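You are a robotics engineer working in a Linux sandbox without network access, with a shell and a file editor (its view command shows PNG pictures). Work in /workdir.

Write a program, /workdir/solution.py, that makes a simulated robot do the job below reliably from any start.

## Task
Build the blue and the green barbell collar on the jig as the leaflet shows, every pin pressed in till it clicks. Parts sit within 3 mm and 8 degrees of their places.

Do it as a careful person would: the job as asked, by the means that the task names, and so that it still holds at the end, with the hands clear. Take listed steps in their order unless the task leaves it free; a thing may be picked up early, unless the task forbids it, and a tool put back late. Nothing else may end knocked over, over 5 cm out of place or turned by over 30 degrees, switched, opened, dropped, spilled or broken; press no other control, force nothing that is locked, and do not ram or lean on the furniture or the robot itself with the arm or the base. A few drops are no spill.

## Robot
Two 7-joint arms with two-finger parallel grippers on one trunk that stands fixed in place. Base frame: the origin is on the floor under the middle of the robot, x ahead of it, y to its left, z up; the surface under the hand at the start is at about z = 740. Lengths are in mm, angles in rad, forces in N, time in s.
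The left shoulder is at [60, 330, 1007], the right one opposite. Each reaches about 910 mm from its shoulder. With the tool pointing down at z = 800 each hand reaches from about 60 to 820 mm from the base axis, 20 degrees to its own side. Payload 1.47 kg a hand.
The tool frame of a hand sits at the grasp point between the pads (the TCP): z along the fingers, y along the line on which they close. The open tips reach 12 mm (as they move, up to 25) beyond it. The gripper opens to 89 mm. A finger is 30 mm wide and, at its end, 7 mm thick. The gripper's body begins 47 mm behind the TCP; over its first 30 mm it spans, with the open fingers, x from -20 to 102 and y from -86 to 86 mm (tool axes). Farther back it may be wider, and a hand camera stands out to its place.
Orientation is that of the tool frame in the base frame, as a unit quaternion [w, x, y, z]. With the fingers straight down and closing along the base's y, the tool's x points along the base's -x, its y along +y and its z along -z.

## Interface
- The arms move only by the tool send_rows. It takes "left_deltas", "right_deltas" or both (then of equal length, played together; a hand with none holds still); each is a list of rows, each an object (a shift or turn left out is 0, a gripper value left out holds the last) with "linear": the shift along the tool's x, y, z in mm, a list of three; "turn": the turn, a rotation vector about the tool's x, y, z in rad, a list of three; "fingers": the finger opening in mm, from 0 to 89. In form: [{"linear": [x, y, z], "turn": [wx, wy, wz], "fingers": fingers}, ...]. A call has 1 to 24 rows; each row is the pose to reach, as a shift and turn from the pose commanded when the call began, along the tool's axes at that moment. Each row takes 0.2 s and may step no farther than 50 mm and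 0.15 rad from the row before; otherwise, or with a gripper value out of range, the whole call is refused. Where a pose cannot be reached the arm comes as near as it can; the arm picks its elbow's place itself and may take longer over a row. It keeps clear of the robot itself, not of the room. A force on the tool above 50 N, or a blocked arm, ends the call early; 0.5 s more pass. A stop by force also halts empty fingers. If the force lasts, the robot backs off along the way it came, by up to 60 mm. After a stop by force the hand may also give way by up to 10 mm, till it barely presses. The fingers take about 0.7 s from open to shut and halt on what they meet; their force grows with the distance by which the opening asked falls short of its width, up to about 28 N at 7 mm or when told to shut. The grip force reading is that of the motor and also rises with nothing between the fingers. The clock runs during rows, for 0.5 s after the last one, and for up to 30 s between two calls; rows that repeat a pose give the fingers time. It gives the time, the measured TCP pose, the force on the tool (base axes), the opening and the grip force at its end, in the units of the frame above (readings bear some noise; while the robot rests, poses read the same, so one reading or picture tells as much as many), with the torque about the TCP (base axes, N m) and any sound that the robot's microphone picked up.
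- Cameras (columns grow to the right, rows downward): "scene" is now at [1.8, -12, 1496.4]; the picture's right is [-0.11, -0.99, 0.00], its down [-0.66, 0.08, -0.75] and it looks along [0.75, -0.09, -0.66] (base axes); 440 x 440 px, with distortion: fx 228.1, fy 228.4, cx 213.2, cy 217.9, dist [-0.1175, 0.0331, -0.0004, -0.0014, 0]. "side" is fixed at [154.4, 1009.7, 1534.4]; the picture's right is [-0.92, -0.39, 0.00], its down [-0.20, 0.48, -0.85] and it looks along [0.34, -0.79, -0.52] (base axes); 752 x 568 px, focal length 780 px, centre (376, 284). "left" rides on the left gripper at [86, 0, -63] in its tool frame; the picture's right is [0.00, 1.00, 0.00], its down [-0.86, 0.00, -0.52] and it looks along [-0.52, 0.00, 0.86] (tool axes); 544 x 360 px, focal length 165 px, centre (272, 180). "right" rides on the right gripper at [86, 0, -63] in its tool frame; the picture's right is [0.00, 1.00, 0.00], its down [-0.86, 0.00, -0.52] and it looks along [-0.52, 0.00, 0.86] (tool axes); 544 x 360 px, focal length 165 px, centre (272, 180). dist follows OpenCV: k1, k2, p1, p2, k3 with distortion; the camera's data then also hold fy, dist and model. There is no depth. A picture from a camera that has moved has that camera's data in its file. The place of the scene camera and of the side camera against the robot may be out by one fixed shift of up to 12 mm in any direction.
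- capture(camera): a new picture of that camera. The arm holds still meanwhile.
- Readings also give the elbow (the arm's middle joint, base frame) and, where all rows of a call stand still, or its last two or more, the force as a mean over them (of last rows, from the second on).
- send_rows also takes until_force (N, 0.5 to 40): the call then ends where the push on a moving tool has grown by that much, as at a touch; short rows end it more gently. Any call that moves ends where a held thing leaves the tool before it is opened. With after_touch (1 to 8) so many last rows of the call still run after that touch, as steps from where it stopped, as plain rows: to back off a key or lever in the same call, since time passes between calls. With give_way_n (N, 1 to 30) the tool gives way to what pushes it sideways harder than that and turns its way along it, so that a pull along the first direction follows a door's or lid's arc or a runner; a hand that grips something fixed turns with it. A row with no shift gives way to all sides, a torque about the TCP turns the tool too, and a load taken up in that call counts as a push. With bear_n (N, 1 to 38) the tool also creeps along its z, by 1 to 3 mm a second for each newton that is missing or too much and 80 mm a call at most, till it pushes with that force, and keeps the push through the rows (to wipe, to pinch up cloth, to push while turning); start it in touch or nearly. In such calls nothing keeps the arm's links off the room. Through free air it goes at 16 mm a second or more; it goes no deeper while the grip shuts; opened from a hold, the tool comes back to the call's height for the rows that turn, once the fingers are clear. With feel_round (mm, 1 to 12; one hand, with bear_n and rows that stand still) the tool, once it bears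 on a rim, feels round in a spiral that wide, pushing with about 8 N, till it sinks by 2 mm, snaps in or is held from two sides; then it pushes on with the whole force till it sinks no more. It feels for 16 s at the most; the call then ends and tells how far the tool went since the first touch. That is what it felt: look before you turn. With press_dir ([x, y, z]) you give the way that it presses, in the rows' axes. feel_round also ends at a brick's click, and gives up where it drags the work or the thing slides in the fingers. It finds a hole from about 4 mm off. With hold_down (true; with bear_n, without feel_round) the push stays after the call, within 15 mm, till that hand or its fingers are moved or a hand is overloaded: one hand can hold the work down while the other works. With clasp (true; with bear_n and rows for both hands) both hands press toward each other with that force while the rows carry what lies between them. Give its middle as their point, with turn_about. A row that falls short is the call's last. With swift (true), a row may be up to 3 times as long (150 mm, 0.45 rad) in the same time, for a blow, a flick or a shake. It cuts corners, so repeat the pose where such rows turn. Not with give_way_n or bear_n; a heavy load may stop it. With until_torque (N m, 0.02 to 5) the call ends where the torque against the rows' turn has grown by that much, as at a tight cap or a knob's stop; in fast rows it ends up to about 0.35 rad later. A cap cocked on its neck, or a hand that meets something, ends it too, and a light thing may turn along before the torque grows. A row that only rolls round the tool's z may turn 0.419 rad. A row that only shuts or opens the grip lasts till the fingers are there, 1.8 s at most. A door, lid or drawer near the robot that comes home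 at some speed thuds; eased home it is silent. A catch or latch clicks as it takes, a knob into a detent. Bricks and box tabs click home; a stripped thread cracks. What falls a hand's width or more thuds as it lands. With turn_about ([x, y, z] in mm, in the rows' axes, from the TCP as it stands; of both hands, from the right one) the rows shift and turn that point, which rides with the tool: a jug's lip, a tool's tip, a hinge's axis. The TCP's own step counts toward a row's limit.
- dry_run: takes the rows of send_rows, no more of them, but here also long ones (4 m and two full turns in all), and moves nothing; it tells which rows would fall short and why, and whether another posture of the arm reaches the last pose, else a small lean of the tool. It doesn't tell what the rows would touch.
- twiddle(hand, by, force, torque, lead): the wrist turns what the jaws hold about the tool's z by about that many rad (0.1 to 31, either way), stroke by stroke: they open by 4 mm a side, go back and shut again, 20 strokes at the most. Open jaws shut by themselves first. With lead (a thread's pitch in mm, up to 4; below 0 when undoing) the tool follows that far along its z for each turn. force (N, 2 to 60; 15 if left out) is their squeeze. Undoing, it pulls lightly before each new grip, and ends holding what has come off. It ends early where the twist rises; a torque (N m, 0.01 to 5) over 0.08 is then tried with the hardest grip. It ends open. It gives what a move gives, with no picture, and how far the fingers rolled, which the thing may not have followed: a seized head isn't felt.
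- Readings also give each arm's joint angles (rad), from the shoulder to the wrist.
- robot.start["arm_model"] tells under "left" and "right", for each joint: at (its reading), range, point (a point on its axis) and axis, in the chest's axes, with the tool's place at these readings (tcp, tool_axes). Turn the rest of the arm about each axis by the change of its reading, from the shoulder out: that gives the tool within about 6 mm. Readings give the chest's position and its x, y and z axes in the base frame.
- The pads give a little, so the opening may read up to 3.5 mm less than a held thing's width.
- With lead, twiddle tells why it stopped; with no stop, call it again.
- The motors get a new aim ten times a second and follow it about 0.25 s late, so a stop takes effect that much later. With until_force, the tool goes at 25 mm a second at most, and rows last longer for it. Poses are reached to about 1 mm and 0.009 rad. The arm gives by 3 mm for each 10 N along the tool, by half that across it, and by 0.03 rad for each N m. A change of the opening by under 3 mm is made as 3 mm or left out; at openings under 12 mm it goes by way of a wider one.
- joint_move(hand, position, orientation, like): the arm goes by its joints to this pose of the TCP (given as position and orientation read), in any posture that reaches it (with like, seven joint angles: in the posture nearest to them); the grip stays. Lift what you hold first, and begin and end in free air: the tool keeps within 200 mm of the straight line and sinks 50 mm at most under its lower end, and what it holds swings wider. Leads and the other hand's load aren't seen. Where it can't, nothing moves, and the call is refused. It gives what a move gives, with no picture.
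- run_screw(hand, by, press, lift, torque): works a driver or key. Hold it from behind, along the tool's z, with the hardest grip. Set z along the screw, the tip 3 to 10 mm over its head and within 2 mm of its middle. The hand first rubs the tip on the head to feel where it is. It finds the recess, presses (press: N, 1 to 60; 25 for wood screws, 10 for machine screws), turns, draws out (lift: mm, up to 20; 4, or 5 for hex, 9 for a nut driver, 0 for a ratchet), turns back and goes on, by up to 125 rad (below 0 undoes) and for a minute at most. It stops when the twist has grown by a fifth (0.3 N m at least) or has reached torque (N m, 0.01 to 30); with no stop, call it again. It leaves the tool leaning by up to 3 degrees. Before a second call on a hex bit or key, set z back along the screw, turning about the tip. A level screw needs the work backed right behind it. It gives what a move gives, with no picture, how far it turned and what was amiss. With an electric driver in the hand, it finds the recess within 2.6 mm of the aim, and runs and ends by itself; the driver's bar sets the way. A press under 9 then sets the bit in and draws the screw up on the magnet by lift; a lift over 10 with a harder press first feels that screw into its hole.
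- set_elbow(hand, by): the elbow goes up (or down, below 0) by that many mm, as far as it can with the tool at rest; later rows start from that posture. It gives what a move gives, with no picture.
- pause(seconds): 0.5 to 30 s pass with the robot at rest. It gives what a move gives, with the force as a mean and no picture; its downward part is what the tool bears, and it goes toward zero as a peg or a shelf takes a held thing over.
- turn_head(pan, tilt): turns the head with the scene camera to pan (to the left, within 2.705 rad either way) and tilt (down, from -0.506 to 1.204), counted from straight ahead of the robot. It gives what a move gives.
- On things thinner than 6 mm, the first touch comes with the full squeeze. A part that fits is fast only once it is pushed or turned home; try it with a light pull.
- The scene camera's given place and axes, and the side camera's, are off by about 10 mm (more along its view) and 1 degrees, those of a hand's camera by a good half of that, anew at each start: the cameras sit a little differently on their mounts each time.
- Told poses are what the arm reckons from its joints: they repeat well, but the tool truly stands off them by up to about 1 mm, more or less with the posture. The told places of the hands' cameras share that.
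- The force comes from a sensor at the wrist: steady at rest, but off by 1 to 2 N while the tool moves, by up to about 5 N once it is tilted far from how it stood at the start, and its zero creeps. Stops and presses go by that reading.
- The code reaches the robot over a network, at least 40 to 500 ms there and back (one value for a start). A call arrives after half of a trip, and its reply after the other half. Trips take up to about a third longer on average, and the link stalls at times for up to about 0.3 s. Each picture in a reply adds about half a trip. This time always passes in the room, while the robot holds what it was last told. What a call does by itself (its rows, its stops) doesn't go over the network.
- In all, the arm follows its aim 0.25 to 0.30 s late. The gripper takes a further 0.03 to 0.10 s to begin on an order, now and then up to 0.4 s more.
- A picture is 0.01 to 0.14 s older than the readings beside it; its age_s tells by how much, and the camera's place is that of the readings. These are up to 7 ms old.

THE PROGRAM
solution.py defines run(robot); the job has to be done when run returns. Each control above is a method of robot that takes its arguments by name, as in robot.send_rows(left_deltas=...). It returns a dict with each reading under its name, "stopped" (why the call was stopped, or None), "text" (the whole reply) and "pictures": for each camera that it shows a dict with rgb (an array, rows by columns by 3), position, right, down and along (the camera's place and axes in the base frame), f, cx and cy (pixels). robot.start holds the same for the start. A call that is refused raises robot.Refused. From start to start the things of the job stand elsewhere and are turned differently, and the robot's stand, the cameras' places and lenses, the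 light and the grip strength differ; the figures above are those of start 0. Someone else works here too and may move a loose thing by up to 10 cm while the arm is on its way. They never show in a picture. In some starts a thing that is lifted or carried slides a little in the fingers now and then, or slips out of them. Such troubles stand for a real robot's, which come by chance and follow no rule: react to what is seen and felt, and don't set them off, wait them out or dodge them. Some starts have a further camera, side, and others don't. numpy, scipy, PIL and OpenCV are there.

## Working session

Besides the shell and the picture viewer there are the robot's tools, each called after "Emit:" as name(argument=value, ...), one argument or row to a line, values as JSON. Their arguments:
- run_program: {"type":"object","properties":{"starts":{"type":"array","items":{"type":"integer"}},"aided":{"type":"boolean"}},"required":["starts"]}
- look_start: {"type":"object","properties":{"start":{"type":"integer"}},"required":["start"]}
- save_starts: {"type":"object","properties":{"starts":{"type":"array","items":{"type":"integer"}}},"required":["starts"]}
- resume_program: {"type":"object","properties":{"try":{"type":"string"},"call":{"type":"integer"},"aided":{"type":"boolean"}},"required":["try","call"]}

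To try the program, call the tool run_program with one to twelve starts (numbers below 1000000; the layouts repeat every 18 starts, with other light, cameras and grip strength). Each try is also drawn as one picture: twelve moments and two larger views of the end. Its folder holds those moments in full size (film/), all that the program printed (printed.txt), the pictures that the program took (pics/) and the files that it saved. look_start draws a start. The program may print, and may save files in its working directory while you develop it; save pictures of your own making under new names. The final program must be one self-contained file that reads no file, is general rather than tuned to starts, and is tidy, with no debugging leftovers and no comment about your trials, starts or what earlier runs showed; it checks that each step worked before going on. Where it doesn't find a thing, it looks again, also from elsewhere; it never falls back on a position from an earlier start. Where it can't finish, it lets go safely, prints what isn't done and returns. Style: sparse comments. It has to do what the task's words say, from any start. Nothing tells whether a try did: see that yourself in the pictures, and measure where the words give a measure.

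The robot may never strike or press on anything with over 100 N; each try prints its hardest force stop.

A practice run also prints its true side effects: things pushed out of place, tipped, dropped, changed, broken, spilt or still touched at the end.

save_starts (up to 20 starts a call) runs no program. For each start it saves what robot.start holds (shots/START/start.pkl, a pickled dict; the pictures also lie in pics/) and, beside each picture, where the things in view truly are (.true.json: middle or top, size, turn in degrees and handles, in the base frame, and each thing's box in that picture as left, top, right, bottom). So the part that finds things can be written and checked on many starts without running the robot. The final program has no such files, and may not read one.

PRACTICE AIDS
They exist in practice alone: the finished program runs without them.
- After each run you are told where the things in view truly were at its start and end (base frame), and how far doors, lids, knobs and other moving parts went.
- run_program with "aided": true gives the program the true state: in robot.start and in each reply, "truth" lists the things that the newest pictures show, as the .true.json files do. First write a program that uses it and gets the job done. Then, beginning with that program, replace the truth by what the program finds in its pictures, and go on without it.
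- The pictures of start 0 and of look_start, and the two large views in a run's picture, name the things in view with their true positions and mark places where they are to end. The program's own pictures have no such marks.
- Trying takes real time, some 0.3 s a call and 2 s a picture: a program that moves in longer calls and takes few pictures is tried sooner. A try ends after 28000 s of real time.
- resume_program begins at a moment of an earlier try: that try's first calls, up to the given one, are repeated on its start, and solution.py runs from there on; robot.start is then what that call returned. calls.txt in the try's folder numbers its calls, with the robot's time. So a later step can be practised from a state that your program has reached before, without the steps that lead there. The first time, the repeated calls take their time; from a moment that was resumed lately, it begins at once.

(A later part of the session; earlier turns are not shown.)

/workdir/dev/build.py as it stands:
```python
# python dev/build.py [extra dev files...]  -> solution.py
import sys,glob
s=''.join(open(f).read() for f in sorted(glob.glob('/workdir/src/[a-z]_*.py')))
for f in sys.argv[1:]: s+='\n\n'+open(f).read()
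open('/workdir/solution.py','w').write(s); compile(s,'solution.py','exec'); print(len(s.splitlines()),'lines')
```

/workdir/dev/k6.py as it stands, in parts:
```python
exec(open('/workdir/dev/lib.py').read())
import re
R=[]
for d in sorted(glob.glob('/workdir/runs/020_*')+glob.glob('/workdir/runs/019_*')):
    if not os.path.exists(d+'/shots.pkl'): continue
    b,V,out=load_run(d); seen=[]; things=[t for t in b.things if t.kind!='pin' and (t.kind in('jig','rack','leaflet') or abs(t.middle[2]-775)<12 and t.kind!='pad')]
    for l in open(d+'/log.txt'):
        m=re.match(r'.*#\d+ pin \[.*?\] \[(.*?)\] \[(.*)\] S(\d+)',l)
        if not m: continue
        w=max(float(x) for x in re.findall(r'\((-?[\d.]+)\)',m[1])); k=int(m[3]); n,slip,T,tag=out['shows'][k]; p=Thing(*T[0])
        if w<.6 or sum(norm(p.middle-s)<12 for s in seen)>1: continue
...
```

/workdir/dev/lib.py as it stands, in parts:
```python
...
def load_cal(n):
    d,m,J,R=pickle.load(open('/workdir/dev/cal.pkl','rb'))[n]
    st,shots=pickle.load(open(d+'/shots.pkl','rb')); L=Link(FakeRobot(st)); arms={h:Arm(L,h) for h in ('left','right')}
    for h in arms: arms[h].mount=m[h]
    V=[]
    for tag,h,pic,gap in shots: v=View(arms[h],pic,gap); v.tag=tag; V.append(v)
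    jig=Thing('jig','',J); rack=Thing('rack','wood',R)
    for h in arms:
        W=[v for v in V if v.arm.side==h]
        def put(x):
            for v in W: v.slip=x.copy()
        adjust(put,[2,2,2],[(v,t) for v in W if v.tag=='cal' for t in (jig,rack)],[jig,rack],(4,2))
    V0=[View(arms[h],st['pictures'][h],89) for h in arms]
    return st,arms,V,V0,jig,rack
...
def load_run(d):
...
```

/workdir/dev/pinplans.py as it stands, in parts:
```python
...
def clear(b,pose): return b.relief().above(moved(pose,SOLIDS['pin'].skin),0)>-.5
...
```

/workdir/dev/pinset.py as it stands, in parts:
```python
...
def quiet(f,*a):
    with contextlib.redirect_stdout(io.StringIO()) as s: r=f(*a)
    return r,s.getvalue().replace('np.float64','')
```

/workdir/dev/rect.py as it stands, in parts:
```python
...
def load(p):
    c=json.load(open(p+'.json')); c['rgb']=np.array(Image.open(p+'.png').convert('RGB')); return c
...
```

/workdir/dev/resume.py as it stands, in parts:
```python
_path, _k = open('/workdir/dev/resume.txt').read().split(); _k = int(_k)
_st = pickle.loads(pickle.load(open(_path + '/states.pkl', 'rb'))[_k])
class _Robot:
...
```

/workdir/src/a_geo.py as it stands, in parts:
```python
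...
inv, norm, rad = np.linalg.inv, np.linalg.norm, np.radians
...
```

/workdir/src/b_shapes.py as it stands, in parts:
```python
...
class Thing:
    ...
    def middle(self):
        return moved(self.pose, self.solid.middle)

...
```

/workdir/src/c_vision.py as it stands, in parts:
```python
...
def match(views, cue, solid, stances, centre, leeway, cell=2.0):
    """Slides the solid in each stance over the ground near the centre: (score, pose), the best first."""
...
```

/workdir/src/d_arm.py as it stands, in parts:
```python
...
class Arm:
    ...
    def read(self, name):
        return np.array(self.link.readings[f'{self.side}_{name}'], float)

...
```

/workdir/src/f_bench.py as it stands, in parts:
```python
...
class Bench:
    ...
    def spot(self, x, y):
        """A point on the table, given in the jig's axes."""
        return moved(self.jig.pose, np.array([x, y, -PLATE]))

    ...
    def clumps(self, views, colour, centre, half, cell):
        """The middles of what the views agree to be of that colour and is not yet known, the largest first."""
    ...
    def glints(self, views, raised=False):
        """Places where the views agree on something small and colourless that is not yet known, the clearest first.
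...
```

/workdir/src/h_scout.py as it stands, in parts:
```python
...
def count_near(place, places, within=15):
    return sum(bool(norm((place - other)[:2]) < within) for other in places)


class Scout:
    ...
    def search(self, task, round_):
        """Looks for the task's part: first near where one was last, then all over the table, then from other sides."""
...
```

```bash
cd /workdir && ls runs/020_start3 runs/020_start9; ls -la runs/020_start9/*.pkl; cat > dev/m1.py <<'EOF'
exec(open('/workdir/dev/lib.py').read())
import re,io
SHOW=lambda *a:''
def quiet(f,*a):
    with contextlib.redirect_stdout(io.StringIO()) as s: r=f(*a)
    return r,s.getvalue().replace('np.float64','')
ims=[]
for d in sorted(glob.glob('/workdir/runs/020_*')):
    if not os.path.exists(d+'/shots.pkl') or d.split('start')[1] not in sys.argv[1].split(','): continue
    b,V,out=load_run(d); S=out['shows']; last=-1
    states=pickle.load(open(d+'/states.pkl','rb')); cur=None; seen=[]
    for l in open(d+'/log.txt'):
        m=re.search(r' TASK (-?\d+)',l)
        if m:
            st=pickle.loads(states[int(m[1])]); b.loose=[Thing(*t) for t in st['loose'] if t[0]!='pin']; b.fitted=[Thing(*t) for t,_ in st['tasks'] if t]
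        m=re.match(r'.*#\d+ pin \[(.*?)\] \[(.*?)\] \[(.*)\] S(\d+)',l)
        if not m: continue
        n=S[int(m[4])][0]
        if n==last: continue
        last=n; w=max(float(x) for x in re.findall(r'\((-?[\d.]+)\)',m[2])); spot=np.array(m[1].split(),float); old=Thing(*S[int(m[4])][2][0])
        if count_near(spot,seen,5)>1: continue
        seen.append(spot)
        t=time.process_time(); (w2,pin),txt=quiet(b.identify_pin,[V[n],V[n+1]],spot,True)
        print(d[-2:],'S'+m[4],'old %.2f new %.2f'%(w,w2),'d %.1f'%norm(pin.middle-old.middle) if pin else None,'z %.0f'%(pin.middle[2]-b.table) if pin else '','t %.1f'%(time.process_time()-t), flush=True)
        V.clear()
EOF
(python dev/m1.py 0,1,2,3 > /tmp/a.txt 2>&1 &  python dev/m1.py 4,7,8,10,11 > /tmp/b.txt 2>&1; wait); cat /tmp/a.txt /tmp/b.txt | awk '{printf "%s | ", $0; if (NR%3==0) print ""}'
```

```text
runs/020_start3:
calls.txt
film
film.png
log.txt
pics
printed.txt
shots.pkl
solution.py
states.pkl

runs/020_start9:
calls.txt
film
film.png
log.txt
pics
printed.txt
solution.py
states.pkl
-rw-r--r-- 1 agent agent 124178 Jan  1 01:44 runs/020_start9/states.pkl
t0 S0 old 1.34 new 1.34 d 0.1 z 6 t 0.3 | t0 S3 old 1.19 new 1.18 d 0.0 z 6 t 0.2 | t0 S5 old 1.52 new 1.52 d 0.0 z 6 t 0.2 | 
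t0 S8 old 1.04 new 1.04 d 0.0 z 6 t 0.2 | t0 S10 old 1.57 new 1.57 d 0.0 z 6 t 0.2 | t0 S41 old 1.28 new 1.29 d 0.0 z 6 t 0.2 | 
t0 S45 old 1.30 new 1.24 d 0.2 z 6 t 0.2 | t0 S49 old 1.35 new 1.35 d 0.2 z 6 t 0.2 | t0 S57 old 0.89 new 0.80 d 6.3 z 20 t 4.2 | 
t0 S60 old 0.48 new 0.48 d 0.1 z 6 t 0.2 | t0 S61 old 0.84 new 0.57 d 6.4 z 14 t 4.2 | t0 S64 old 0.25 new 0.25 d 1.5 z 6 t 0.2 | 
t0 S65 old 1.25 new 1.24 d 0.0 z 6 t 0.2 | t0 S69 old 0.95 new 0.94 d 0.2 z 6 t 0.2 | t0 S72 old 0.28 new 0.28 d 0.0 z 6 t 0.2 | 
t0 S73 old 1.40 new 1.40 d 1.9 z 6 t 0.2 | t0 S77 old 1.25 new 1.23 d 0.0 z 6 t 0.2 | t0 S81 old 0.60 new 0.61 d 0.1 z 6 t 4.0 | 
t0 S82 old 0.65 new 0.63 d 0.0 z 6 t 3.1 | t0 S83 old 1.02 new 1.01 d 0.0 z 6 t 0.2 | t0 S87 old 1.34 new 1.34 d 0.2 z 6 t 0.2 | 
t1 S0 old 1.23 new 1.24 d 0.0 z 6 t 0.2 | t1 S5 old 0.51 new 0.50 d 29.4 z 6 t 4.0 | t1 S32 old 1.69 new 1.69 d 0.0 z 6 t 0.2 | 
t1 S36 old 1.62 new 1.62 d 0.0 z 6 t 0.2 | t1 S40 old 1.36 new 1.35 d 0.0 z 6 t 0.2 | t1 S44 old 1.57 new 1.58 d 0.0 z 6 t 0.2 | 
t1 S48 old 1.41 new 1.41 d 0.0 z 6 t 0.2 | t1 S52 old 1.27 new 1.27 d 0.0 z 6 t 0.2 | t1 S55 old 1.51 new 1.50 d 0.0 z 6 t 0.2 | 
t1 S58 old 0.84 new 0.84 d 0.0 z 6 t 0.2 | t1 S60 old 1.31 new 1.33 d 0.1 z 6 t 0.2 | t1 S64 old 1.47 new 1.45 d 0.0 z 6 t 0.2 | 
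t1 S68 old 1.35 new 1.34 d 0.0 z 6 t 0.2 | t2 S0 old 1.59 new 1.60 d 0.0 z 6 t 0.3 | t2 S48 old 1.30 new 1.30 d 0.0 z 6 t 0.2 | 
t2 S52 old 1.47 new 1.48 d 0.0 z 6 t 0.2 | t2 S56 old 1.34 new 1.33 d 0.0 z 6 t 0.2 | t2 S60 old 1.37 new 1.33 d 0.0 z 6 t 0.2 | 
t2 S64 old 1.76 new 1.75 d 0.0 z 6 t 0.2 | t2 S68 old 1.47 new 1.48 d 0.1 z 6 t 0.2 | t2 S72 old 1.44 new 1.45 d 0.0 z 6 t 0.2 | 
t2 S76 old 1.48 new 1.48 d 0.1 z 6 t 0.2 | t2 S80 old 1.43 new 1.43 d 0.0 z 6 t 0.2 | t2 S84 old 0.57 new 0.66 d 22.8 z 24 t 3.1 | 
t2 S85 old 0.93 new 0.79 d 13.5 z 14 t 4.3 | t2 S88 old 0.28 new 0.25 d 66.2 z 6 t 0.2 | t2 S89 old 0.80 new 0.53 d 54.9 z 29 t 4.1 | 
t2 S90 old 1.28 new 1.28 d 0.0 z 6 t 0.2 | t2 S93 old 1.35 new 1.35 d 0.0 z 6 t 0.2 | t2 S96 old 1.23 new 1.23 d 0.0 z 6 t 0.2 | 
t2 S98 old 1.43 new 1.44 d 0.0 z 6 t 0.2 | t3 S26 old 1.21 new 1.20 d 0.1 z 6 t 0.3 | t3 S30 old 1.66 new 1.65 d 0.0 z 6 t 0.2 | 
t3 S33 old 1.78 new 1.78 d 0.0 z 6 t 0.2 | t3 S36 old 1.80 new 1.78 d 0.0 z 6 t 0.2 | t3 S39 old 1.25 new 1.25 d 0.1 z 6 t 0.2 | 
t3 S44 old 1.16 new 1.17 d 0.0 z 6 t 0.2 | t3 S48 old 1.40 new 1.40 d 0.0 z 6 t 0.2 | t3 S52 old 0.87 new 0.69 d 13.2 z 27 t 4.2 | 
t3 S55 old 0.30 new 0.31 d 0.0 z 6 t 0.2 | t3 S56 old 1.24 new 1.20 d 1.5 z 6 t 0.2 | t3 S59 old 1.46 new 1.47 d 0.0 z 6 t 0.2 | 
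t3 S63 old 1.28 new 1.28 d 0.0 z 6 t 0.2 | t3 S67 old 0.61 new 0.62 d 0.4 z 6 t 3.2 | t3 S68 old 0.82 new 0.60 d 9.1 z 21 t 4.2 | 
t3 S71 old 0.29 new 0.30 d 0.0 z 6 t 0.2 | t3 S72 old 0.92 new 0.74 d 12.9 z 14 t 4.2 | t3 S75 old 0.29 new 0.30 d 63.7 z 6 t 0.2 | 
t3 S76 old 0.75 new 0.41 d 25.1 z 6 t 4.1 | t3 S77 old 0.52 new 0.62 d 12.7 z 13 t 3.2 | t3 S78 old 0.89 new 0.80 d 13.3 z 14 t 4.3 | 
t3 S81 old 0.29 new 0.30 d 1.2 z 6 t 0.2 | t3 S82 old 0.80 new 0.80 d 14.2 z 30 t 4.3 | t3 S84 old 0.89 new 0.74 d 12.3 z 19 t 4.3 | 
t3 S99 old 0.31 new 0.32 d 0.1 z 6 t 0.2 | t3 S101 old 0.90 new 0.61 d 8.3 z 14 t 4.3 | t3 S105 old 0.90 new 0.75 d 10.6 z 19 t 4.3 | 
t3 S108 old 0.29 new 0.28 d 0.1 z 6 t 0.2 | t3 S110 old 0.94 new 0.83 d 2.6 z 13 t 4.3 | t3 S113 old 0.30 new 0.30 d 0.0 z 6 t 0.2 | 
t3 S117 old 0.29 new 0.29 d 0.0 z 6 t 0.2 | t3 S122 old 0.76 new 0.34 d 38.3 z 14 t 3.4 | t3 S127 old 0.30 new 0.29 d 0.3 z 6 t 0.2 | 
t3 S128 old 0.78 new 0.34 d 34.7 z 30 t 3.4 | t3 S134 old 0.88 new 0.55 d 10.6 z 13 t 4.2 | t3 S142 old 0.30 new 0.30 d 0.0 z 6 t 0.2 | 
t3 S158 old 0.77 new 0.62 d 8.7 z 22 t 4.2 | t3 S171 old 0.29 new 0.29 d 0.2 z 6 t 0.2 | t3 S175 old 0.48 new 0.47 d 0.1 z 6 t 0.2 | 
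t3 S182 old 0.75 new 0.47 d 39.4 z 29 t 4.2 | t3 S187 old 0.38 new 0.37 d 0.0 z 6 t 0.2 | t3 S193 old 0.38 new 0.38 d 0.0 z 6 t 0.2 | 
t3 S198 old 0.82 new 0.47 d 35.4 z 29 t 4.1 | t3 S201 old 0.98 new 0.77 d 10.7 z 6 t 1.4 | t3 S203 old 0.72 new 0.74 d 0.0 z 6 t 1.4 | 
t3 S204 old 0.27 new 0.49 d 54.1 z 14 t 1.0 | t3 S206 old 0.71 new 0.54 d 48.0 z 28 t 4.2 | t3 S207 old 0.92 new 0.77 d 14.0 z 14 t 4.3 | 
t3 S236 old 0.29 new 0.29 d 1.2 z 6 t 0.2 | t3 S240 old 0.65 new 0.63 d 0.0 z 6 t 1.4 | t3 S246 old 0.81 new 0.49 d 54.6 z 28 t 4.2 | 
t3 S248 old 0.80 new 0.48 d 35.0 z 28 t 4.1 | t3 S260 old 0.28 new 0.28 d 0.0 z 6 t 0.2 | t3 S275 old 0.28 new 0.28 d 0.1 z 6 t 0.2 | 
t3 S282 old 0.68 new 0.36 d 26.4 z 28 t 4.1 | t3 S293 old 0.69 new 0.69 d 0.0 z 6 t 1.4 | 10 S29 old 1.12 new 1.10 d 0.1 z 6 t 0.3 | 
10 S33 old 1.29 new 1.31 d 0.1 z 6 t 0.2 | 10 S37 old 1.29 new 1.29 d 0.0 z 6 t 0.2 | 10 S40 old 1.22 new 1.21 d 0.0 z 6 t 0.2 | 
10 S42 old 1.33 new 1.31 d 0.0 z 6 t 0.2 | 10 S46 old 1.36 new 1.38 d 0.0 z 6 t 0.2 | 10 S50 old 1.14 new 1.14 d 0.0 z 6 t 0.2 | 
10 S54 old 1.33 new 1.33 d 0.0 z 6 t 0.2 | 11 S0 old 1.32 new 1.32 d 0.0 z 6 t 0.3 | 11 S30 old 1.33 new 1.35 d 0.0 z 6 t 0.2 | 
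11 S34 old 1.31 new 1.31 d 0.0 z 6 t 0.2 | 11 S38 old 1.56 new 1.55 d 0.0 z 6 t 0.2 | 11 S42 old 1.17 new 1.16 d 0.0 z 6 t 0.2 | 
11 S45 old 1.31 new 1.31 d 0.0 z 6 t 0.2 | 11 S49 old 1.28 new 1.29 d 0.0 z 6 t 0.2 | 11 S53 old 1.31 new 1.32 d 0.0 z 6 t 0.2 | 
t4 S0 old 1.26 new 1.25 d 0.2 z 6 t 0.2 | t4 S4 old 1.45 new 1.45 d 0.0 z 6 t 0.2 | t4 S40 old 1.55 new 1.57 d 0.0 z 6 t 0.2 | 
t4 S44 old 1.39 new 1.39 d 0.0 z 6 t 0.2 | t4 S48 old 1.69 new 1.68 d 0.0 z 6 t 0.2 | t4 S52 old 1.61 new 1.61 d 0.0 z 6 t 0.2 | 
t4 S56 old 1.49 new 1.50 d 0.0 z 6 t 0.2 | t4 S60 old -0.22 new 0.47 d 71.4 z 6 t 4.1 | t4 S61 old 0.70 new 0.89 d 44.0 z 27 t 4.2 | 
t4 S62 old 1.21 new 1.19 d 0.1 z 6 t 0.2 | t4 S66 old 1.46 new 1.46 d 0.0 z 6 t 0.2 | t4 S70 old 1.30 new 1.30 d 0.0 z 6 t 0.2 | 
t4 S74 old 1.39 new 1.38 d 0.0 z 6 t 0.2 | t4 S78 old 1.47 new 1.48 d 0.1 z 6 t 0.2 | t7 S0 old 1.18 new 1.17 d 0.0 z 6 t 0.3 | 
t7 S33 old 1.30 new 1.30 d 0.0 z 6 t 0.2 | t7 S37 old 1.26 new 1.27 d 0.0 z 6 t 0.2 | t7 S41 old 1.36 new 1.36 d 0.1 z 6 t 0.2 | 
t7 S45 old 1.33 new 1.34 d 0.0 z 6 t 0.2 | t7 S49 old 1.26 new 1.25 d 0.1 z 6 t 0.2 | t7 S52 old 1.20 new 1.20 d 0.2 z 6 t 0.2 | 
t7 S54 old 1.21 new 1.21 d 0.1 z 6 t 0.2 | t7 S57 old 1.05 new 1.04 d 0.1 z 6 t 0.2 | t7 S59 old 1.49 new 1.49 d 0.0 z 6 t 0.2 | 
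t7 S63 old 1.23 new 1.23 d 0.0 z 6 t 0.2 | t7 S67 old 1.52 new 1.50 d 0.0 z 6 t 0.2 | t8 S0 old 1.22 new 1.24 d 0.0 z 6 t 0.3 | 
t8 S32 old 1.35 new 1.41 d 0.1 z 6 t 0.2 | t8 S36 old 1.41 new 1.43 d 0.0 z 6 t 0.2 | t8 S39 old 1.32 new 1.31 d 0.0 z 6 t 0.2 | 
t8 S43 old 1.47 new 1.47 d 0.0 z 6 t 0.2 | t8 S47 old 1.39 new 1.38 d 0.0 z 6 t 0.2 | t8 S51 old 1.49 new 1.50 d 0.0 z 6 t 0.2 | 
t8 S55 old 1.43 new 1.47 d 0.1 z 6 t 0.2 | t8 S58 old 1.36 new 1.35 d 0.0 z 6 t 0.2 | t8 S62 old 1.30 new 1.29 d 0.0 z 6 t 0.2 | 
```

```bash
cd /workdir && grep -n "LOST\|clump\|resting\|leaning" runs/020_start{0,1,2,4,7,8,10,11}/log.txt | cut -c1-170 | head -40; cat > dev/m2.py <<'EOF'
exec(open('/workdir/dev/lib.py').read())
import re,io,resource
SHOW=lambda *a:''
d='/workdir/runs/020_start0'
b,V,out=load_run(d); states=pickle.load(open(d+'/states.pkl','rb'))
st=pickle.loads(states[-1]); b.loose=[Thing(*t) for t in st['loose']]; b.fitted=[]
views=[V[k] for k in range(28)]
for raised in (False,True):
    t=time.process_time(); g=b.glints(views,raised); print(raised,time.process_time()-t,[(round(float(c),2),s.round().tolist()) for c,s in g[:12]])
print(st['hints'])
b.loose=[t for t in b.loose if t.colour!='red']
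t=time.process_time(); print(b.clumps(views[2:14],'red',b.spot(0,0),440,5),time.process_time()-t, resource.getrusage(resource.RUSAGE_SELF).ru_maxrss // 1024)
print([Thing(*t).middle for t in st['loose'] if t[1]=='red'])
EOF
python dev/m2.py
```

```text
runs/020_start0/log.txt:174: 970 #744 LOST pin [445.6 -16.2 788.1] 0.0 S48
runs/020_start2/log.txt:83: 500 #357 LOST lever jaw [688.  298.7 855.9] 0.0 S18
runs/020_start2/log.txt:84: 515 #369    clump [707.4 330.1 756. ] 26977.01
runs/020_start2/log.txt:85: 515 #369    clump [676.  297.8 765.4] 1523.55
runs/020_start2/log.txt:86: 537 #382    clump [708.2 331.5 755.9] 23664.17
runs/020_start2/log.txt:87: 537 #382    clump [673.8 295.4 758.8] 2972.98
runs/020_start2/log.txt:88: 537 #382    resting 0.57 [704.9 327.9 759.3] [-0.  0.  1.] S19
runs/020_start2/log.txt:89: 537 #382    leaning 0.6 [705.  327.9 759.3] [-0. -0.  1.] S20
runs/020_start2/log.txt:101: 606 #429    clump [668.4 287.9 755.6] 22748.46
runs/020_start2/log.txt:102: 606 #429    resting 0.73 [659.1 281.6 759.5] [-0.  0.  1.] S24
runs/020_start2/log.txt:137: 803 #562 LOST lever [ 464.4 -174.   849.6] 0.0 S35
runs/020_start2/log.txt:138: 821 #575    clump [ 453.5 -142.8  753.5] 24786.29
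runs/020_start2/log.txt:139: 821 #575    clump [ 478.6 -178.5  749.6] 3342.19
runs/020_start2/log.txt:140: 843 #588    clump [ 452.9 -142.5  753.4] 23663.41
runs/020_start2/log.txt:141: 843 #588    clump [ 479.3 -179.2  748.2] 2901.68
runs/020_start2/log.txt:142: 843 #588    resting 0.77 [ 453.8 -144.1  753.3] [0.6 0.8 0. ] S36
runs/020_start2/log.txt:158: 941 #650    clump [547.  291.3 751.5] 18159.84
runs/020_start2/log.txt:159: 941 #650    resting 0.67 [547.4 292.  749.4] [ 0. -0.  1.] S41
runs/020_start2/log.txt:160: 941 #650    leaning 0.66 [547.4 292.  749.4] [ 0. -0.  1.] S42
runs/020_start2/log.txt:332:1630 #1167 LOST pin [ 518.5 -174.6  797.6] 0.0 S79
runs/020_start4/log.txt:97: 618 #422    clump [ 490.  -390.7  759.8] 6667.74
runs/020_start4/log.txt:98: 618 #422    resting 0.35 [ 483.3 -419.2  759.2] [-0. -0.  1.] S24
runs/020_start4/log.txt:99: 618 #422    leaning 0.22 [ 485.6 -412.2  759.6] [-0.   0.1 -1. ] S25
runs/020_start4/log.txt:100: 618 #422    leaning 0.26 [ 485.8 -412.5  758.9] [ 0.1  0.1 -1. ] S26
runs/020_start4/log.txt:223:1165 #832 LOST pin [ 566.1 -366.1  846.7] 0.0 S55
runs/020_start7/log.txt:59: 393 #269    clump [718.2 226.8 767.3] 3542.93
runs/020_start7/log.txt:60: 393 #269    resting 0.79 [705.8 253.7 758.8] [-0.  0.  1.] S11
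runs/020_start8/log.txt:104: 796 #459    clump [ 348.9 -344.5  755.4] 17885.05
runs/020_start8/log.txt:105: 796 #459    resting 0.73 [ 355.3 -355.   748.4] [ 0. -0.  1.] S26
False 1.0322237740000002 [(0.81, [813.0, 341.0, 744.0]), (0.8, [549.0, 289.0, 744.0]), (0.79, [461.0, 247.0, 744.0]), (0.75, [453.0, -5.0, 744.0]), (0.74, [437.0, -63.0, 744.0]), (0.57, [747.0, -107.0, 744.0]), (0.57, [773.0, -245.0, 744.0]), (0.56, [775.0, -213.0, 744.0]), (0.54, [547.0, -151.0, 744.0]), (0.54, [799.0, -275.0, 744.0]), (0.52, [777.0, -185.0, 744.0]), (0.51, [525.0, 273.0, 744.0])]
True 0.5970476949999999 [(0.72, [605.0, -81.0, 752.0]), (0.67, [689.0, 41.0, 752.0]), (0.65, [605.0, 61.0, 752.0]), (0.5, [691.0, -103.0, 752.0]), (0.45, [669.0, 45.0, 773.0]), (0.43, [699.0, 61.0, 771.0]), (0.43, [703.0, -77.0, 752.0]), (0.43, [657.0, 85.0, 752.0]), (0.42, [663.0, -97.0, 752.0]), (0.4, [651.0, -67.0, 771.0]), (0.39, [689.0, -47.0, 752.0]), (0.37, [729.0, -135.0, 754.0])]
{'steel': [array([813.35, 341.05, 743.85]), array([549.35, 289.05, 743.85]), array([461.35, 247.05, 743.85]), array([453.35,  -4.95, 743.85]), array([437.35, -62.95, 743.85]), array([ 747.35, -106.95,  743.85]), array([ 773.35, -244.95,  743.85]), array([ 775.35, -212.95,  743.85]), array([ 547.35, -150.95,  743.85]), array([ 799.35, -274.95,  743.85])]}
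   clump [553.63 193.6  751.77] 24143.87
   clump [596.09 169.76 752.84] 858.49
   clump [ 433.37 -261.9   747.19] 910.94
[array([553.63, 193.6 , 751.77]), array([596.09, 169.76, 752.84]), array([ 433.37, -261.9 ,  747.19])] 0.6524820210000004 468
[array([557.99, 191.45, 749.6 ]), array([ 446.54, -264.62,  749.6 ])]
```

```bash
cd /workdir && python dev/build.py dev/log.py && python dev/lint.py; cp -r src bak/src_021; (nohup sh -c 'for i in $(seq 1 120); do echo $(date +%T) $(free -m | sed -n 2p) $(ps -eo rss,cmd | grep -c python); sleep 30; done' > /tmp/mem.txt 2>&1 &)
```

```text
2262 lines
unused globals []
unknown attrs ['RUSAGE_SELF', 'Refused', '_replace', 'as_matrix', 'as_quat', 'as_rotvec', 'capture', 'dry_run', 'equations', 'flush', 'format_exc', 'from_matrix', 'from_quat', 'getrusage', 'print', 'ru_maxrss', 'tell', 'time', 'vertices']
unused members []
unused local close_lever {'pose'}
long lines 33 lines 2262
```

Emit:
run_program(
  starts=[3,9,5,6,12,13,14,15,16,17],
)

```text
start 3: the program ran to its end; ended at 2142 s after 1423 calls; force stops 0; side effects: none; picture: runs/021_start3/film.png
truly, at the start (base frame, mm): hinge jaw middle [653.0, 56.0, 760.0], turned 76.0 degrees; catch jaw middle [528.0, 224.0, 760.0], turned 1.0 degrees; lever jaw middle [631.0, 309.0, 760.0], turned 67.0 degrees; locking lever middle [631.0, 188.0, 750.0], turned -91.0 degrees; rubber pad middle [387.0, 112.0, 760.0], turned 0.0 degrees; rubber pad middle [387.0, 66.0, 760.0], turned 0.0 degrees; rubber pad middle [387.0, 20.0, 760.0], turned 0.0 degrees; hinge jaw middle [385.0, -173.0, 760.0], turned 167.0 degrees; catch jaw middle [575.0, -188.0, 760.0], turned 60.0 degrees; lever jaw middle [588.0, -325.0, 760.0], turned 36.0 degrees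; locking lever middle [424.0, -365.0, 750.0], turned 88.0 degrees; rubber pad middle [387.0, -26.0, 760.0], turned 0.0 degrees; rubber pad middle [387.0, -72.0, 760.0], turned 0.0 degrees; rubber pad middle [387.0, -118.0, 760.0], turned 0.0 degrees; hinge pin middle [474.0, 86.0, 745.0], turned -70.0 degrees; hinge pin middle [443.0, 250.0, 745.0], turned -4.0 degrees
truly, at the end (base frame, mm): hinge jaw middle [601.0, 67.0, 770.0], turned -90.0 degrees; catch jaw middle [563.0, 91.0, 770.0], turned -90.0 degrees; lever jaw middle [563.0, 44.0, 770.0], turned -90.0 degrees; locking lever middle [539.0, 85.0, 780.0], turned -90.0 degrees; rubber pad middle [562.0, 93.0, 770.0], turned 118.0 degrees; rubber pad middle [604.0, 67.0, 770.0], turned 2.0 degrees; rubber pad middle [562.0, 41.0, 770.0], turned -116.0 degrees; hinge jaw middle [601.0, -72.0, 770.0], turned -90.0 degrees; catch jaw middle [563.0, -49.0, 770.0], turned -90.0 degrees; lever jaw middle [562.0, -96.0, 770.0], turned -90.0 degrees; locking lever middle [539.0, -55.0, 780.0], turned -90.0 degrees; rubber pad middle [604.0, -73.0, 770.0], turned 0.0 degrees; rubber pad middle [561.0, -99.0, 770.0], turned -117.0 degrees; hinge pin middle [596.0, 30.0, 778.0], turned -35.0 degrees; hinge pin middle [596.0, -109.0, 779.0], turned 75.0 degrees; hinge pin middle [596.0, 103.0, 779.0], turned -86.0 degrees

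start 9: the program ran to its end; ended at 7877 s after 5275 calls; force stops 0; side effects: none; picture: runs/021_start9/film.png
truly, at the start (base frame, mm): hinge jaw middle [577.0, 77.0, 760.0], turned 90.0 degrees; catch jaw middle [478.0, 200.0, 760.0], turned 142.0 degrees; lever jaw middle [677.0, 191.0, 760.0], turned 166.0 degrees; locking lever middle [851.0, 311.0, 750.0], turned 33.0 degrees; rubber pad middle [487.0, 112.0, 760.0], turned 0.0 degrees; rubber pad middle [487.0, 66.0, 760.0], turned 0.0 degrees; rubber pad middle [487.0, 20.0, 760.0], turned 0.0 degrees; hinge jaw middle [689.0, -186.0, 760.0], turned -27.0 degrees; catch jaw middle [588.0, -247.0, 760.0], turned -11.0 degrees; lever jaw middle [575.0, -362.0, 760.0], turned 34.0 degrees; locking lever middle [488.0, -210.0, 750.0], turned 63.0 degrees; rubber pad middle [487.0, -26.0, 760.0], turned 0.0 degrees; rubber pad middle [487.0, -72.0, 760.0], turned 0.0 degrees; rubber pad middle [487.0, -118.0, 760.0], turned 0.0 degrees; hinge pin middle [726.0, 321.0, 745.0], turned -64.0 degrees; hinge pin middle [577.0, -77.0, 745.0], turned 125.0 degrees
truly, at the end (base frame, mm): hinge jaw middle [700.0, 67.0, 770.0], turned -90.0 degrees; catch jaw middle [662.0, 91.0, 770.0], turned -90.0 degrees; lever jaw middle [662.0, 44.0, 770.0], turned -90.0 degrees; locking lever middle [639.0, 86.0, 780.0], turned -89.0 degrees; rubber pad middle [487.0, 112.0, 760.0], turned 0.0 degrees; rubber pad middle [487.0, 66.0, 760.0], turned 0.0 degrees; rubber pad middle [487.0, 20.0, 760.0], turned 0.0 degrees; hinge jaw middle [701.0, -73.0, 770.0], turned -90.0 degrees; catch jaw middle [662.0, -49.0, 770.0], turned -90.0 degrees; lever jaw middle [663.0, -96.0, 770.0], turned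 -90.0 degrees; locking lever middle [638.0, -55.0, 780.0], turned -88.0 degrees; rubber pad middle [487.0, -26.0, 760.0], turned 0.0 degrees; rubber pad middle [487.0, -72.0, 760.0], turned 0.0 degrees; rubber pad middle [487.0, -118.0, 760.0], turned 0.0 degrees; hinge pin middle [696.0, -36.0, 779.0], turned 93.0 degrees; hinge pin middle [696.0, 104.0, 778.0], turned 93.0 degrees
Stopped: no part for it is in sight and in reach. Not done: pin of the green lever jaw, pa

start 5: the program ran to its end; ended at 2387 s after 1574 calls; force stops 0; side effects: none; picture: runs/021_start5/film.png
truly, at the start (base frame, mm): hinge jaw middle [441.0, 163.0, 760.0], turned 56.0 degrees; catch jaw middle [711.0, 250.0, 760.0], turned 18.0 degrees; lever jaw middle [572.0, 273.0, 760.0], turned 124.0 degrees; locking lever middle [583.0, 184.0, 750.0], turned -5.0 degrees; rubber pad middle [437.0, 12.0, 760.0], turned 0.0 degrees; rubber pad middle [437.0, -34.0, 760.0], turned 0.0 degrees; rubber pad middle [437.0, -80.0, 760.0], turned 0.0 degrees; hinge jaw middle [705.0, -443.0, 760.0], turned 8.0 degrees; catch jaw middle [614.0, -281.0, 760.0], turned -160.0 degrees; lever jaw middle [419.0, -459.0, 760.0], turned -157.0 degrees; locking lever middle [389.0, -324.0, 750.0], turned -42.0 degrees; rubber pad middle [437.0, -126.0, 760.0], turned 0.0 degrees; rubber pad middle [437.0, -172.0, 760.0], turned 0.0 degrees; rubber pad middle [437.0, -218.0, 760.0], turned 0.0 degrees; hinge pin middle [477.0, -283.0, 745.0], turned -15.0 degrees; hinge pin middle [376.0, 14.0, 745.0], turned -179.0 degrees
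truly, at the end (base frame, mm): hinge jaw middle [651.0, -32.0, 770.0], turned -90.0 degrees; catch jaw middle [613.0, -9.0, 770.0], turned -90.0 degrees; lever jaw middle [612.0, -56.0, 770.0], turned -90.0 degrees; locking lever middle [589.0, -14.0, 780.0], turned -90.0 degrees; rubber pad middle [612.0, -7.0, 770.0], turned 114.0 degrees; rubber pad middle [655.0, -33.0, 770.0], turned 1.0 degrees; rubber pad middle [611.0, -59.0, 770.0], turned -116.0 degrees; hinge jaw middle [651.0, -173.0, 770.0], turned -90.0 degrees; catch jaw middle [613.0, -149.0, 770.0], turned -90.0 degrees; lever jaw middle [613.0, -196.0, 770.0], turned -90.0 degrees; locking lever middle [590.0, -155.0, 780.0], turned -91.0 degrees; rubber pad middle [612.0, -146.0, 770.0], turned 117.0 degrees; rubber pad middle [654.0, -173.0, 770.0], turned 1.0 degrees; rubber pad middle [612.0, -199.0, 770.0], turned -117.0 degrees; hinge pin middle [646.0, -136.0, 778.0], turned 81.0 degrees; hinge pin middle [579.0, -49.0, 778.0], turned 64.0 degrees

start 6: the program ran to its end; ended at 1997 s after 1554 calls; force stops 0; side effects: none; picture: runs/021_start6/film.png
truly, at the start (base frame, mm): hinge jaw middle [622.0, 275.0, 760.0], turned 44.0 degrees; catch jaw middle [422.0, 205.0, 760.0], turned 83.0 degrees; lever jaw middle [554.0, 175.0, 760.0], turned 67.0 degrees; locking lever middle [332.0, -63.0, 750.0], turned -72.0 degrees; rubber pad middle [387.0, 12.0, 760.0], turned 0.0 degrees; rubber pad middle [387.0, -34.0, 760.0], turned 0.0 degrees; rubber pad middle [387.0, -80.0, 760.0], turned 0.0 degrees; hinge jaw middle [685.0, -412.0, 760.0], turned -114.0 degrees; catch jaw middle [613.0, -303.0, 760.0], turned 103.0 degrees; lever jaw middle [591.0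, -454.0, 760.0], turned -48.0 degrees; locking lever middle [473.0, -344.0, 750.0], turned 79.0 degrees; rubber pad middle [387.0, -126.0, 760.0], turned 0.0 degrees; rubber pad middle [387.0, -172.0, 760.0], turned 0.0 degrees; rubber pad middle [387.0, -218.0, 760.0], turned 0.0 degrees; hinge pin middle [525.0, 248.0, 745.0], turned -8.0 degrees; hinge pin middle [591.0, 106.0, 745.0], turned 68.0 degrees
truly, at the end (base frame, mm): hinge jaw middle [601.0, -33.0, 770.0], turned -90.0 degrees; catch jaw middle [563.0, -10.0, 770.0], turned -90.0 degrees; lever jaw middle [563.0, -56.0, 770.0], turned -90.0 degrees; locking lever middle [539.0, -15.0, 780.0], turned -89.0 degrees; rubber pad middle [562.0, -7.0, 770.0], turned 117.0 degrees; rubber pad middle [604.0, -33.0, 770.0], turned -1.0 degrees; rubber pad middle [561.0, -59.0, 770.0], turned -117.0 degrees; hinge jaw middle [601.0, -173.0, 770.0], turned -90.0 degrees; catch jaw middle [563.0, -149.0, 770.0], turned -90.0 degrees; lever jaw middle [563.0, -196.0, 770.0], turned -90.0 degrees; locking lever middle [540.0, -155.0, 780.0], turned -91.0 degrees; rubber pad middle [562.0, -146.0, 770.0], turned 117.0 degrees; rubber pad middle [605.0, -173.0, 770.0], turned -1.0 degrees; rubber pad middle [562.0, -199.0, 770.0], turned -117.0 degrees; hinge pin middle [596.0, -69.0, 778.0], turned -90.0 degrees; hinge pin middle [596.0, 3.0, 778.0], turned 65.0 degrees

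start 12: the program ran to its end; ended at 2276 s after 1522 calls; force stops 0; side effects: none; picture: runs/021_start12/film.png
truly, at the start (base frame, mm): hinge jaw middle [631.0, 265.0, 760.0], turned 77.0 degrees; catch jaw middle [461.0, 391.0, 760.0], turned -151.0 degrees; lever jaw middle [706.0, 426.0, 760.0], turned -63.0 degrees; locking lever middle [374.0, 308.0, 750.0], turned 108.0 degrees; rubber pad middle [387.0, 162.0, 760.0], turned 0.0 degrees; rubber pad middle [387.0, 116.0, 760.0], turned 0.0 degrees; rubber pad middle [387.0, 70.0, 760.0], turned 0.0 degrees; hinge jaw middle [586.0, -238.0, 760.0], turned 172.0 degrees; catch jaw middle [384.0, -167.0, 760.0], turned -171.0 degrees; lever jaw middle [625.0, -329.0, 760.0], turned 138.0 degrees; locking lever middle [444.0, -283.0, 750.0], turned 145.0 degrees; rubber pad middle [387.0, 24.0, 760.0], turned 0.0 degrees; rubber pad middle [387.0, -22.0, 760.0], turned 0.0 degrees; rubber pad middle [387.0, -68.0, 760.0], turned 0.0 degrees; hinge pin middle [469.0, -30.0, 745.0], turned 129.0 degrees; hinge pin middle [460.0, -162.0, 745.0], turned -147.0 degrees
truly, at the end (base frame, mm): hinge jaw middle [601.0, 117.0, 770.0], turned -90.0 degrees; catch jaw middle [563.0, 140.0, 770.0], turned -90.0 degrees; lever jaw middle [563.0, 94.0, 770.0], turned -90.0 degrees; locking lever middle [539.0, 135.0, 780.0], turned -90.0 degrees; rubber pad middle [561.0, 143.0, 770.0], turned 116.0 degrees; rubber pad middle [604.0, 118.0, 770.0], turned 0.0 degrees; rubber pad middle [562.0, 91.0, 770.0], turned -118.0 degrees; hinge jaw middle [601.0, -23.0, 770.0], turned -90.0 degrees; catch jaw middle [563.0, 1.0, 770.0], turned -90.0 degrees; lever jaw middle [563.0, -46.0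, 770.0], turned -90.0 degrees; locking lever middle [540.0, -5.0, 780.0], turned -90.0 degrees; rubber pad middle [562.0, 3.0, 770.0], turned 116.0 degrees; rubber pad middle [605.0, -22.0, 770.0], turned -2.0 degrees; rubber pad middle [562.0, -49.0, 770.0], turned -116.0 degrees; hinge pin middle [596.0, 154.0, 779.0], turned -68.0 degrees; hinge pin middle [596.0, 81.0, 779.0], turned 106.0 degrees

start 13: the program ran to its end; ended at 2025 s after 1500 calls; force stops 0; side effects: none; picture: runs/021_start13/film.png
truly, at the start (base frame, mm): hinge jaw middle [512.0, 63.0, 760.0], turned -122.0 degrees; catch jaw middle [374.0, 185.0, 760.0], turned 110.0 degrees; lever jaw middle [663.0, 210.0, 760.0], turned 56.0 degrees; locking lever middle [382.0, 52.0, 750.0], turned 175.0 degrees; rubber pad middle [337.0, -38.0, 760.0], turned 0.0 degrees; rubber pad middle [337.0, -84.0, 760.0], turned 0.0 degrees; rubber pad middle [337.0, -130.0, 760.0], turned 0.0 degrees; hinge jaw middle [627.0, -502.0, 760.0], turned 5.0 degrees; catch jaw middle [508.0, -366.0, 760.0], turned 118.0 degrees; lever jaw middle [471.0, -481.0, 760.0], turned 21.0 degrees; locking lever middle [375.0, -483.0, 750.0], turned 58.0 degrees; rubber pad middle [337.0, -176.0, 760.0], turned 0.0 degrees; rubber pad middle [337.0, -222.0, 760.0], turned 0.0 degrees; rubber pad middle [337.0, -268.0, 760.0], turned 0.0 degrees; hinge pin middle [588.0, 5.0, 745.0], turned 25.0 degrees; hinge pin middle [319.0, -388.0, 745.0], turned -1.0 degrees
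truly, at the end (base frame, mm): hinge jaw middle [551.0, -83.0, 770.0], turned -90.0 degrees; catch jaw middle [513.0, -60.0, 770.0], turned -90.0 degrees; lever jaw middle [513.0, -106.0, 770.0], turned -90.0 degrees; locking lever middle [490.0, -65.0, 780.0], turned -90.0 degrees; rubber pad middle [512.0, -57.0, 770.0], turned 118.0 degrees; rubber pad middle [555.0, -83.0, 770.0], turned 0.0 degrees; rubber pad middle [512.0, -109.0, 770.0], turned -117.0 degrees; hinge jaw middle [551.0, -223.0, 770.0], turned -90.0 degrees; catch jaw middle [513.0, -200.0, 770.0], turned -90.0 degrees; lever jaw middle [513.0, -247.0, 770.0], turned -90.0 degrees; locking lever middle [490.0, -205.0, 780.0], turned -91.0 degrees; rubber pad middle [512.0, -197.0, 770.0], turned 116.0 degrees; rubber pad middle [555.0, -223.0, 770.0], turned 0.0 degrees; rubber pad middle [512.0, -249.0, 770.0], turned -117.0 degrees; hinge pin middle [546.0, -47.0, 778.0], turned 126.0 degrees; hinge pin middle [546.0, -120.0, 778.0], turned -105.0 degrees

start 14: the program ran to its end; ended at 7616 s after 4790 calls; force stops 0; side effects: none; picture: runs/021_start14/film.png
truly, at the start (base frame, mm): hinge jaw middle [648.0, 204.0, 760.0], turned 87.0 degrees; catch jaw middle [451.0, 322.0, 760.0], turned -91.0 degrees; lever jaw middle [577.0, 389.0, 760.0], turned -94.0 degrees; locking lever middle [756.0, 341.0, 750.0], turned -44.0 degrees; rubber pad middle [387.0, 162.0, 760.0], turned 0.0 degrees; rubber pad middle [387.0, 116.0, 760.0], turned 0.0 degrees; rubber pad middle [387.0, 70.0, 760.0], turned 0.0 degrees; hinge jaw middle [476.0, -81.0, 760.0], turned -98.0 degrees; catch jaw middle [599.0, -148.0, 760.0], turned 86.0 degrees; lever jaw middle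 [450.0, -303.0, 760.0], turned -79.0 degrees; locking lever middle [386.0, -188.0, 750.0], turned -161.0 degrees; rubber pad middle [387.0, 24.0, 760.0], turned 0.0 degrees; rubber pad middle [387.0, -22.0, 760.0], turned 0.0 degrees; rubber pad middle [387.0, -68.0, 760.0], turned 0.0 degrees; hinge pin middle [579.0, -100.0, 745.0], turned 6.0 degrees; hinge pin middle [474.0, 62.0, 745.0], turned -164.0 degrees
truly, at the end (base frame, mm): hinge jaw middle [601.0, 117.0, 770.0], turned -90.0 degrees; catch jaw middle [563.0, 141.0, 770.0], turned -90.0 degrees; lever jaw middle [563.0, 94.0, 770.0], turned -90.0 degrees; locking lever middle [540.0, 135.0, 780.0], turned -90.0 degrees; rubber pad middle [387.0, 162.0, 760.0], turned 0.0 degrees; rubber pad middle [387.0, 116.0, 760.0], turned 0.0 degrees; rubber pad middle [387.0, 70.0, 760.0], turned 0.0 degrees; hinge jaw middle [601.0, -23.0, 770.0], turned -90.0 degrees; catch jaw middle [563.0, 1.0, 770.0], turned -90.0 degrees; lever jaw middle [563.0, -46.0, 770.0], turned -90.0 degrees; locking lever middle [539.0, -5.0, 780.0], turned -90.0 degrees; rubber pad middle [387.0, 24.0, 760.0], turned 0.0 degrees; rubber pad middle [387.0, -22.0, 760.0], turned 0.0 degrees; rubber pad middle [387.0, -68.0, 760.0], turned 0.0 degrees; hinge pin middle [618.0, -99.0, 745.0], turned 70.0 degrees; hinge pin middle [596.0, 13.0, 778.0], turned -165.0 degrees
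Stopped: no part for it is in sight and in reach. Not done: pin of the green lever jaw, pa

start 15: the program ran to its end; ended at 357 s after 261 calls; force stops 0; side effects: none; picture: runs/021_start15/film.png
truly, at the start (base frame, mm): hinge jaw middle [645.0, 310.0, 760.0], turned -80.0 degrees; catch jaw middle [598.0, 211.0, 760.0], turned 114.0 degrees; lever jaw middle [539.0, 339.0, 760.0], turned -95.0 degrees; locking lever middle [383.0, 360.0, 750.0], turned -42.0 degrees; rubber pad middle [387.0, 112.0, 760.0], turned 0.0 degrees; rubber pad middle [387.0, 66.0, 760.0], turned 0.0 degrees; rubber pad middle [387.0, 20.0, 760.0], turned 0.0 degrees; hinge jaw middle [456.0, -215.0, 760.0], turned -110.0 degrees; catch jaw middle [639.0, -176.0, 760.0], turned 91.0 degrees; lever jaw middle [537.0, -279.0, 760.0], turned -156.0 degrees; locking lever middle [380.0, -345.0, 750.0], turned 144.0 degrees; rubber pad middle [387.0, -26.0, 760.0], turned 0.0 degrees; rubber pad middle [387.0, -72.0, 760.0], turned 0.0 degrees; rubber pad middle [387.0, -118.0, 760.0], turned 0.0 degrees; hinge pin middle [335.0, 26.0, 745.0], turned 24.0 degrees; hinge pin middle [504.0, 198.0, 745.0], turned 57.0 degrees
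truly, at the end (base frame, mm): hinge jaw middle [601.0, 67.0, 770.0], turned -90.0 degrees; catch jaw middle [607.0, 292.0, 760.0], turned 109.0 degrees; lever jaw middle [539.0, 339.0, 760.0], turned -95.0 degrees; locking lever middle [383.0, 360.0, 750.0], turned -42.0 degrees; rubber pad middle [387.0, 112.0, 760.0], turned 0.0 degrees; rubber pad middle [387.0, 66.0, 760.0], turned 0.0 degrees; rubber pad middle [387.0, 20.0, 760.0], turned 0.0 degrees; hinge jaw middle [601.0, -72.0, 770.0], turned -90.0 degrees; catch jaw middle [639.0, -176.0, 760.0], turned 91.0 degrees; lever jaw middle [537.0, -279.0, 760.0], turned -156.0 degrees; locking lever middle [380.0, -345.0, 750.0], turned 144.0 degrees; rubber pad middle [387.0, -26.0, 760.0], turned 0.0 degrees; rubber pad middle [387.0, -72.0, 760.0], turned 0.0 degrees; rubber pad middle [387.0, -118.0, 760.0], turned 0.0 degrees; hinge pin middle [335.0, 26.0, 745.0], turned 24.0 degrees; hinge pin middle [504.0, 198.0, 745.0], turned 57.0 degrees
FAILED

start 16: the program ran to its end; ended at 2189 s after 1567 calls; force stops 0; side effects: none; picture: runs/021_start16/film.png
truly, at the start (base frame, mm): hinge jaw middle [377.0, 259.0, 760.0], turned -53.0 degrees; catch jaw middle [680.0, 252.0, 760.0], turned 78.0 degrees; lever jaw middle [433.0, 377.0, 760.0], turned 74.0 degrees; locking lever middle [574.0, 286.0, 750.0], turned 47.0 degrees; rubber pad middle [387.0, 112.0, 760.0], turned 0.0 degrees; rubber pad middle [387.0, 66.0, 760.0], turned 0.0 degrees; rubber pad middle [387.0, 20.0, 760.0], turned 0.0 degrees; hinge jaw middle [470.0, -377.0, 760.0], turned -125.0 degrees; catch jaw middle [371.0, -326.0, 760.0], turned 85.0 degrees; lever jaw middle [622.0, -285.0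, 760.0], turned -112.0 degrees; locking lever middle [499.0, -230.0, 750.0], turned -20.0 degrees; rubber pad middle [387.0, -26.0, 760.0], turned 0.0 degrees; rubber pad middle [387.0, -72.0, 760.0], turned 0.0 degrees; rubber pad middle [387.0, -118.0, 760.0], turned 0.0 degrees; hinge pin middle [403.0, -185.0, 745.0], turned 20.0 degrees; hinge pin middle [329.0, 167.0, 745.0], turned -175.0 degrees
truly, at the end (base frame, mm): hinge jaw middle [601.0, 67.0, 770.0], turned -90.0 degrees; catch jaw middle [563.0, 91.0, 770.0], turned -90.0 degrees; lever jaw middle [563.0, 44.0, 770.0], turned -90.0 degrees; locking lever middle [540.0, 85.0, 780.0], turned -91.0 degrees; rubber pad middle [562.0, 93.0, 770.0], turned 117.0 degrees; rubber pad middle [605.0, 67.0, 770.0], turned -1.0 degrees; rubber pad middle [562.0, 41.0, 770.0], turned -116.0 degrees; hinge jaw middle [601.0, -73.0, 770.0], turned -90.0 degrees; catch jaw middle [563.0, -50.0, 770.0], turned -90.0 degrees; lever jaw middle [562.0, -96.0, 770.0], turned -90.0 degrees; locking lever middle [539.0, -55.0, 780.0], turned -90.0 degrees; rubber pad middle [562.0, -47.0, 770.0], turned 117.0 degrees; rubber pad middle [605.0, -73.0, 770.0], turned 0.0 degrees; rubber pad middle [562.0, -99.0, 770.0], turned -117.0 degrees; hinge pin middle [596.0, -36.0, 779.0], turned 31.0 degrees; hinge pin middle [529.0, -89.0, 779.0], turned -98.0 degrees

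start 17: the program ran to its end; ended at 2458 s after 1416 calls; force stops 0; side effects: none; picture: runs/021_start17/film.png
truly, at the start (base frame, mm): hinge jaw middle [682.0, 228.0, 760.0], turned -6.0 degrees; catch jaw middle [584.0, 155.0, 760.0], turned -8.0 degrees; lever jaw middle [434.0, 227.0, 760.0], turned -87.0 degrees; locking lever middle [494.0, 128.0, 750.0], turned 146.0 degrees; rubber pad middle [337.0, 62.0, 760.0], turned 0.0 degrees; rubber pad middle [337.0, 16.0, 760.0], turned 0.0 degrees; rubber pad middle [337.0, -30.0, 760.0], turned 0.0 degrees; hinge jaw middle [534.0, -319.0, 760.0], turned 168.0 degrees; catch jaw middle [328.0, -221.0, 760.0], turned -88.0 degrees; lever jaw middle [661.0, -381.0, 760.0], turned 116.0 degrees; locking lever middle [477.0, -235.0, 750.0], turned -4.0 degrees; rubber pad middle [337.0, -76.0, 760.0], turned 0.0 degrees; rubber pad middle [337.0, -122.0, 760.0], turned 0.0 degrees; rubber pad middle [337.0, -168.0, 760.0], turned 0.0 degrees; hinge pin middle [611.0, -69.0, 745.0], turned 68.0 degrees; hinge pin middle [418.0, 124.0, 745.0], turned 62.0 degrees
truly, at the end (base frame, mm): hinge jaw middle [551.0, 17.0, 770.0], turned -90.0 degrees; catch jaw middle [513.0, 40.0, 770.0], turned -90.0 degrees; lever jaw middle [513.0, -6.0, 770.0], turned -90.0 degrees; locking lever middle [489.0, 35.0, 780.0], turned -89.0 degrees; rubber pad middle [511.0, 43.0, 770.0], turned 117.0 degrees; rubber pad middle [555.0, 17.0, 770.0], turned 0.0 degrees; rubber pad middle [512.0, -9.0, 770.0], turned -117.0 degrees; hinge jaw middle [551.0, -123.0, 770.0], turned -90.0 degrees; catch jaw middle [513.0, -99.0, 770.0], turned -90.0 degrees; lever jaw middle [513.0, -146.0, 770.0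], turned -90.0 degrees; locking lever middle [489.0, -105.0, 780.0], turned -90.0 degrees; rubber pad middle [337.0, -76.0, 760.0], turned -2.0 degrees; rubber pad middle [555.0, -123.0, 770.0], turned 0.0 degrees; rubber pad middle [337.0, -168.0, 760.0], turned 0.0 degrees; hinge pin middle [479.0, -140.0, 779.0], turned -148.0 degrees; hinge pin middle [479.0, 0.0, 779.0], turned -45.0 degrees
FAILED
```

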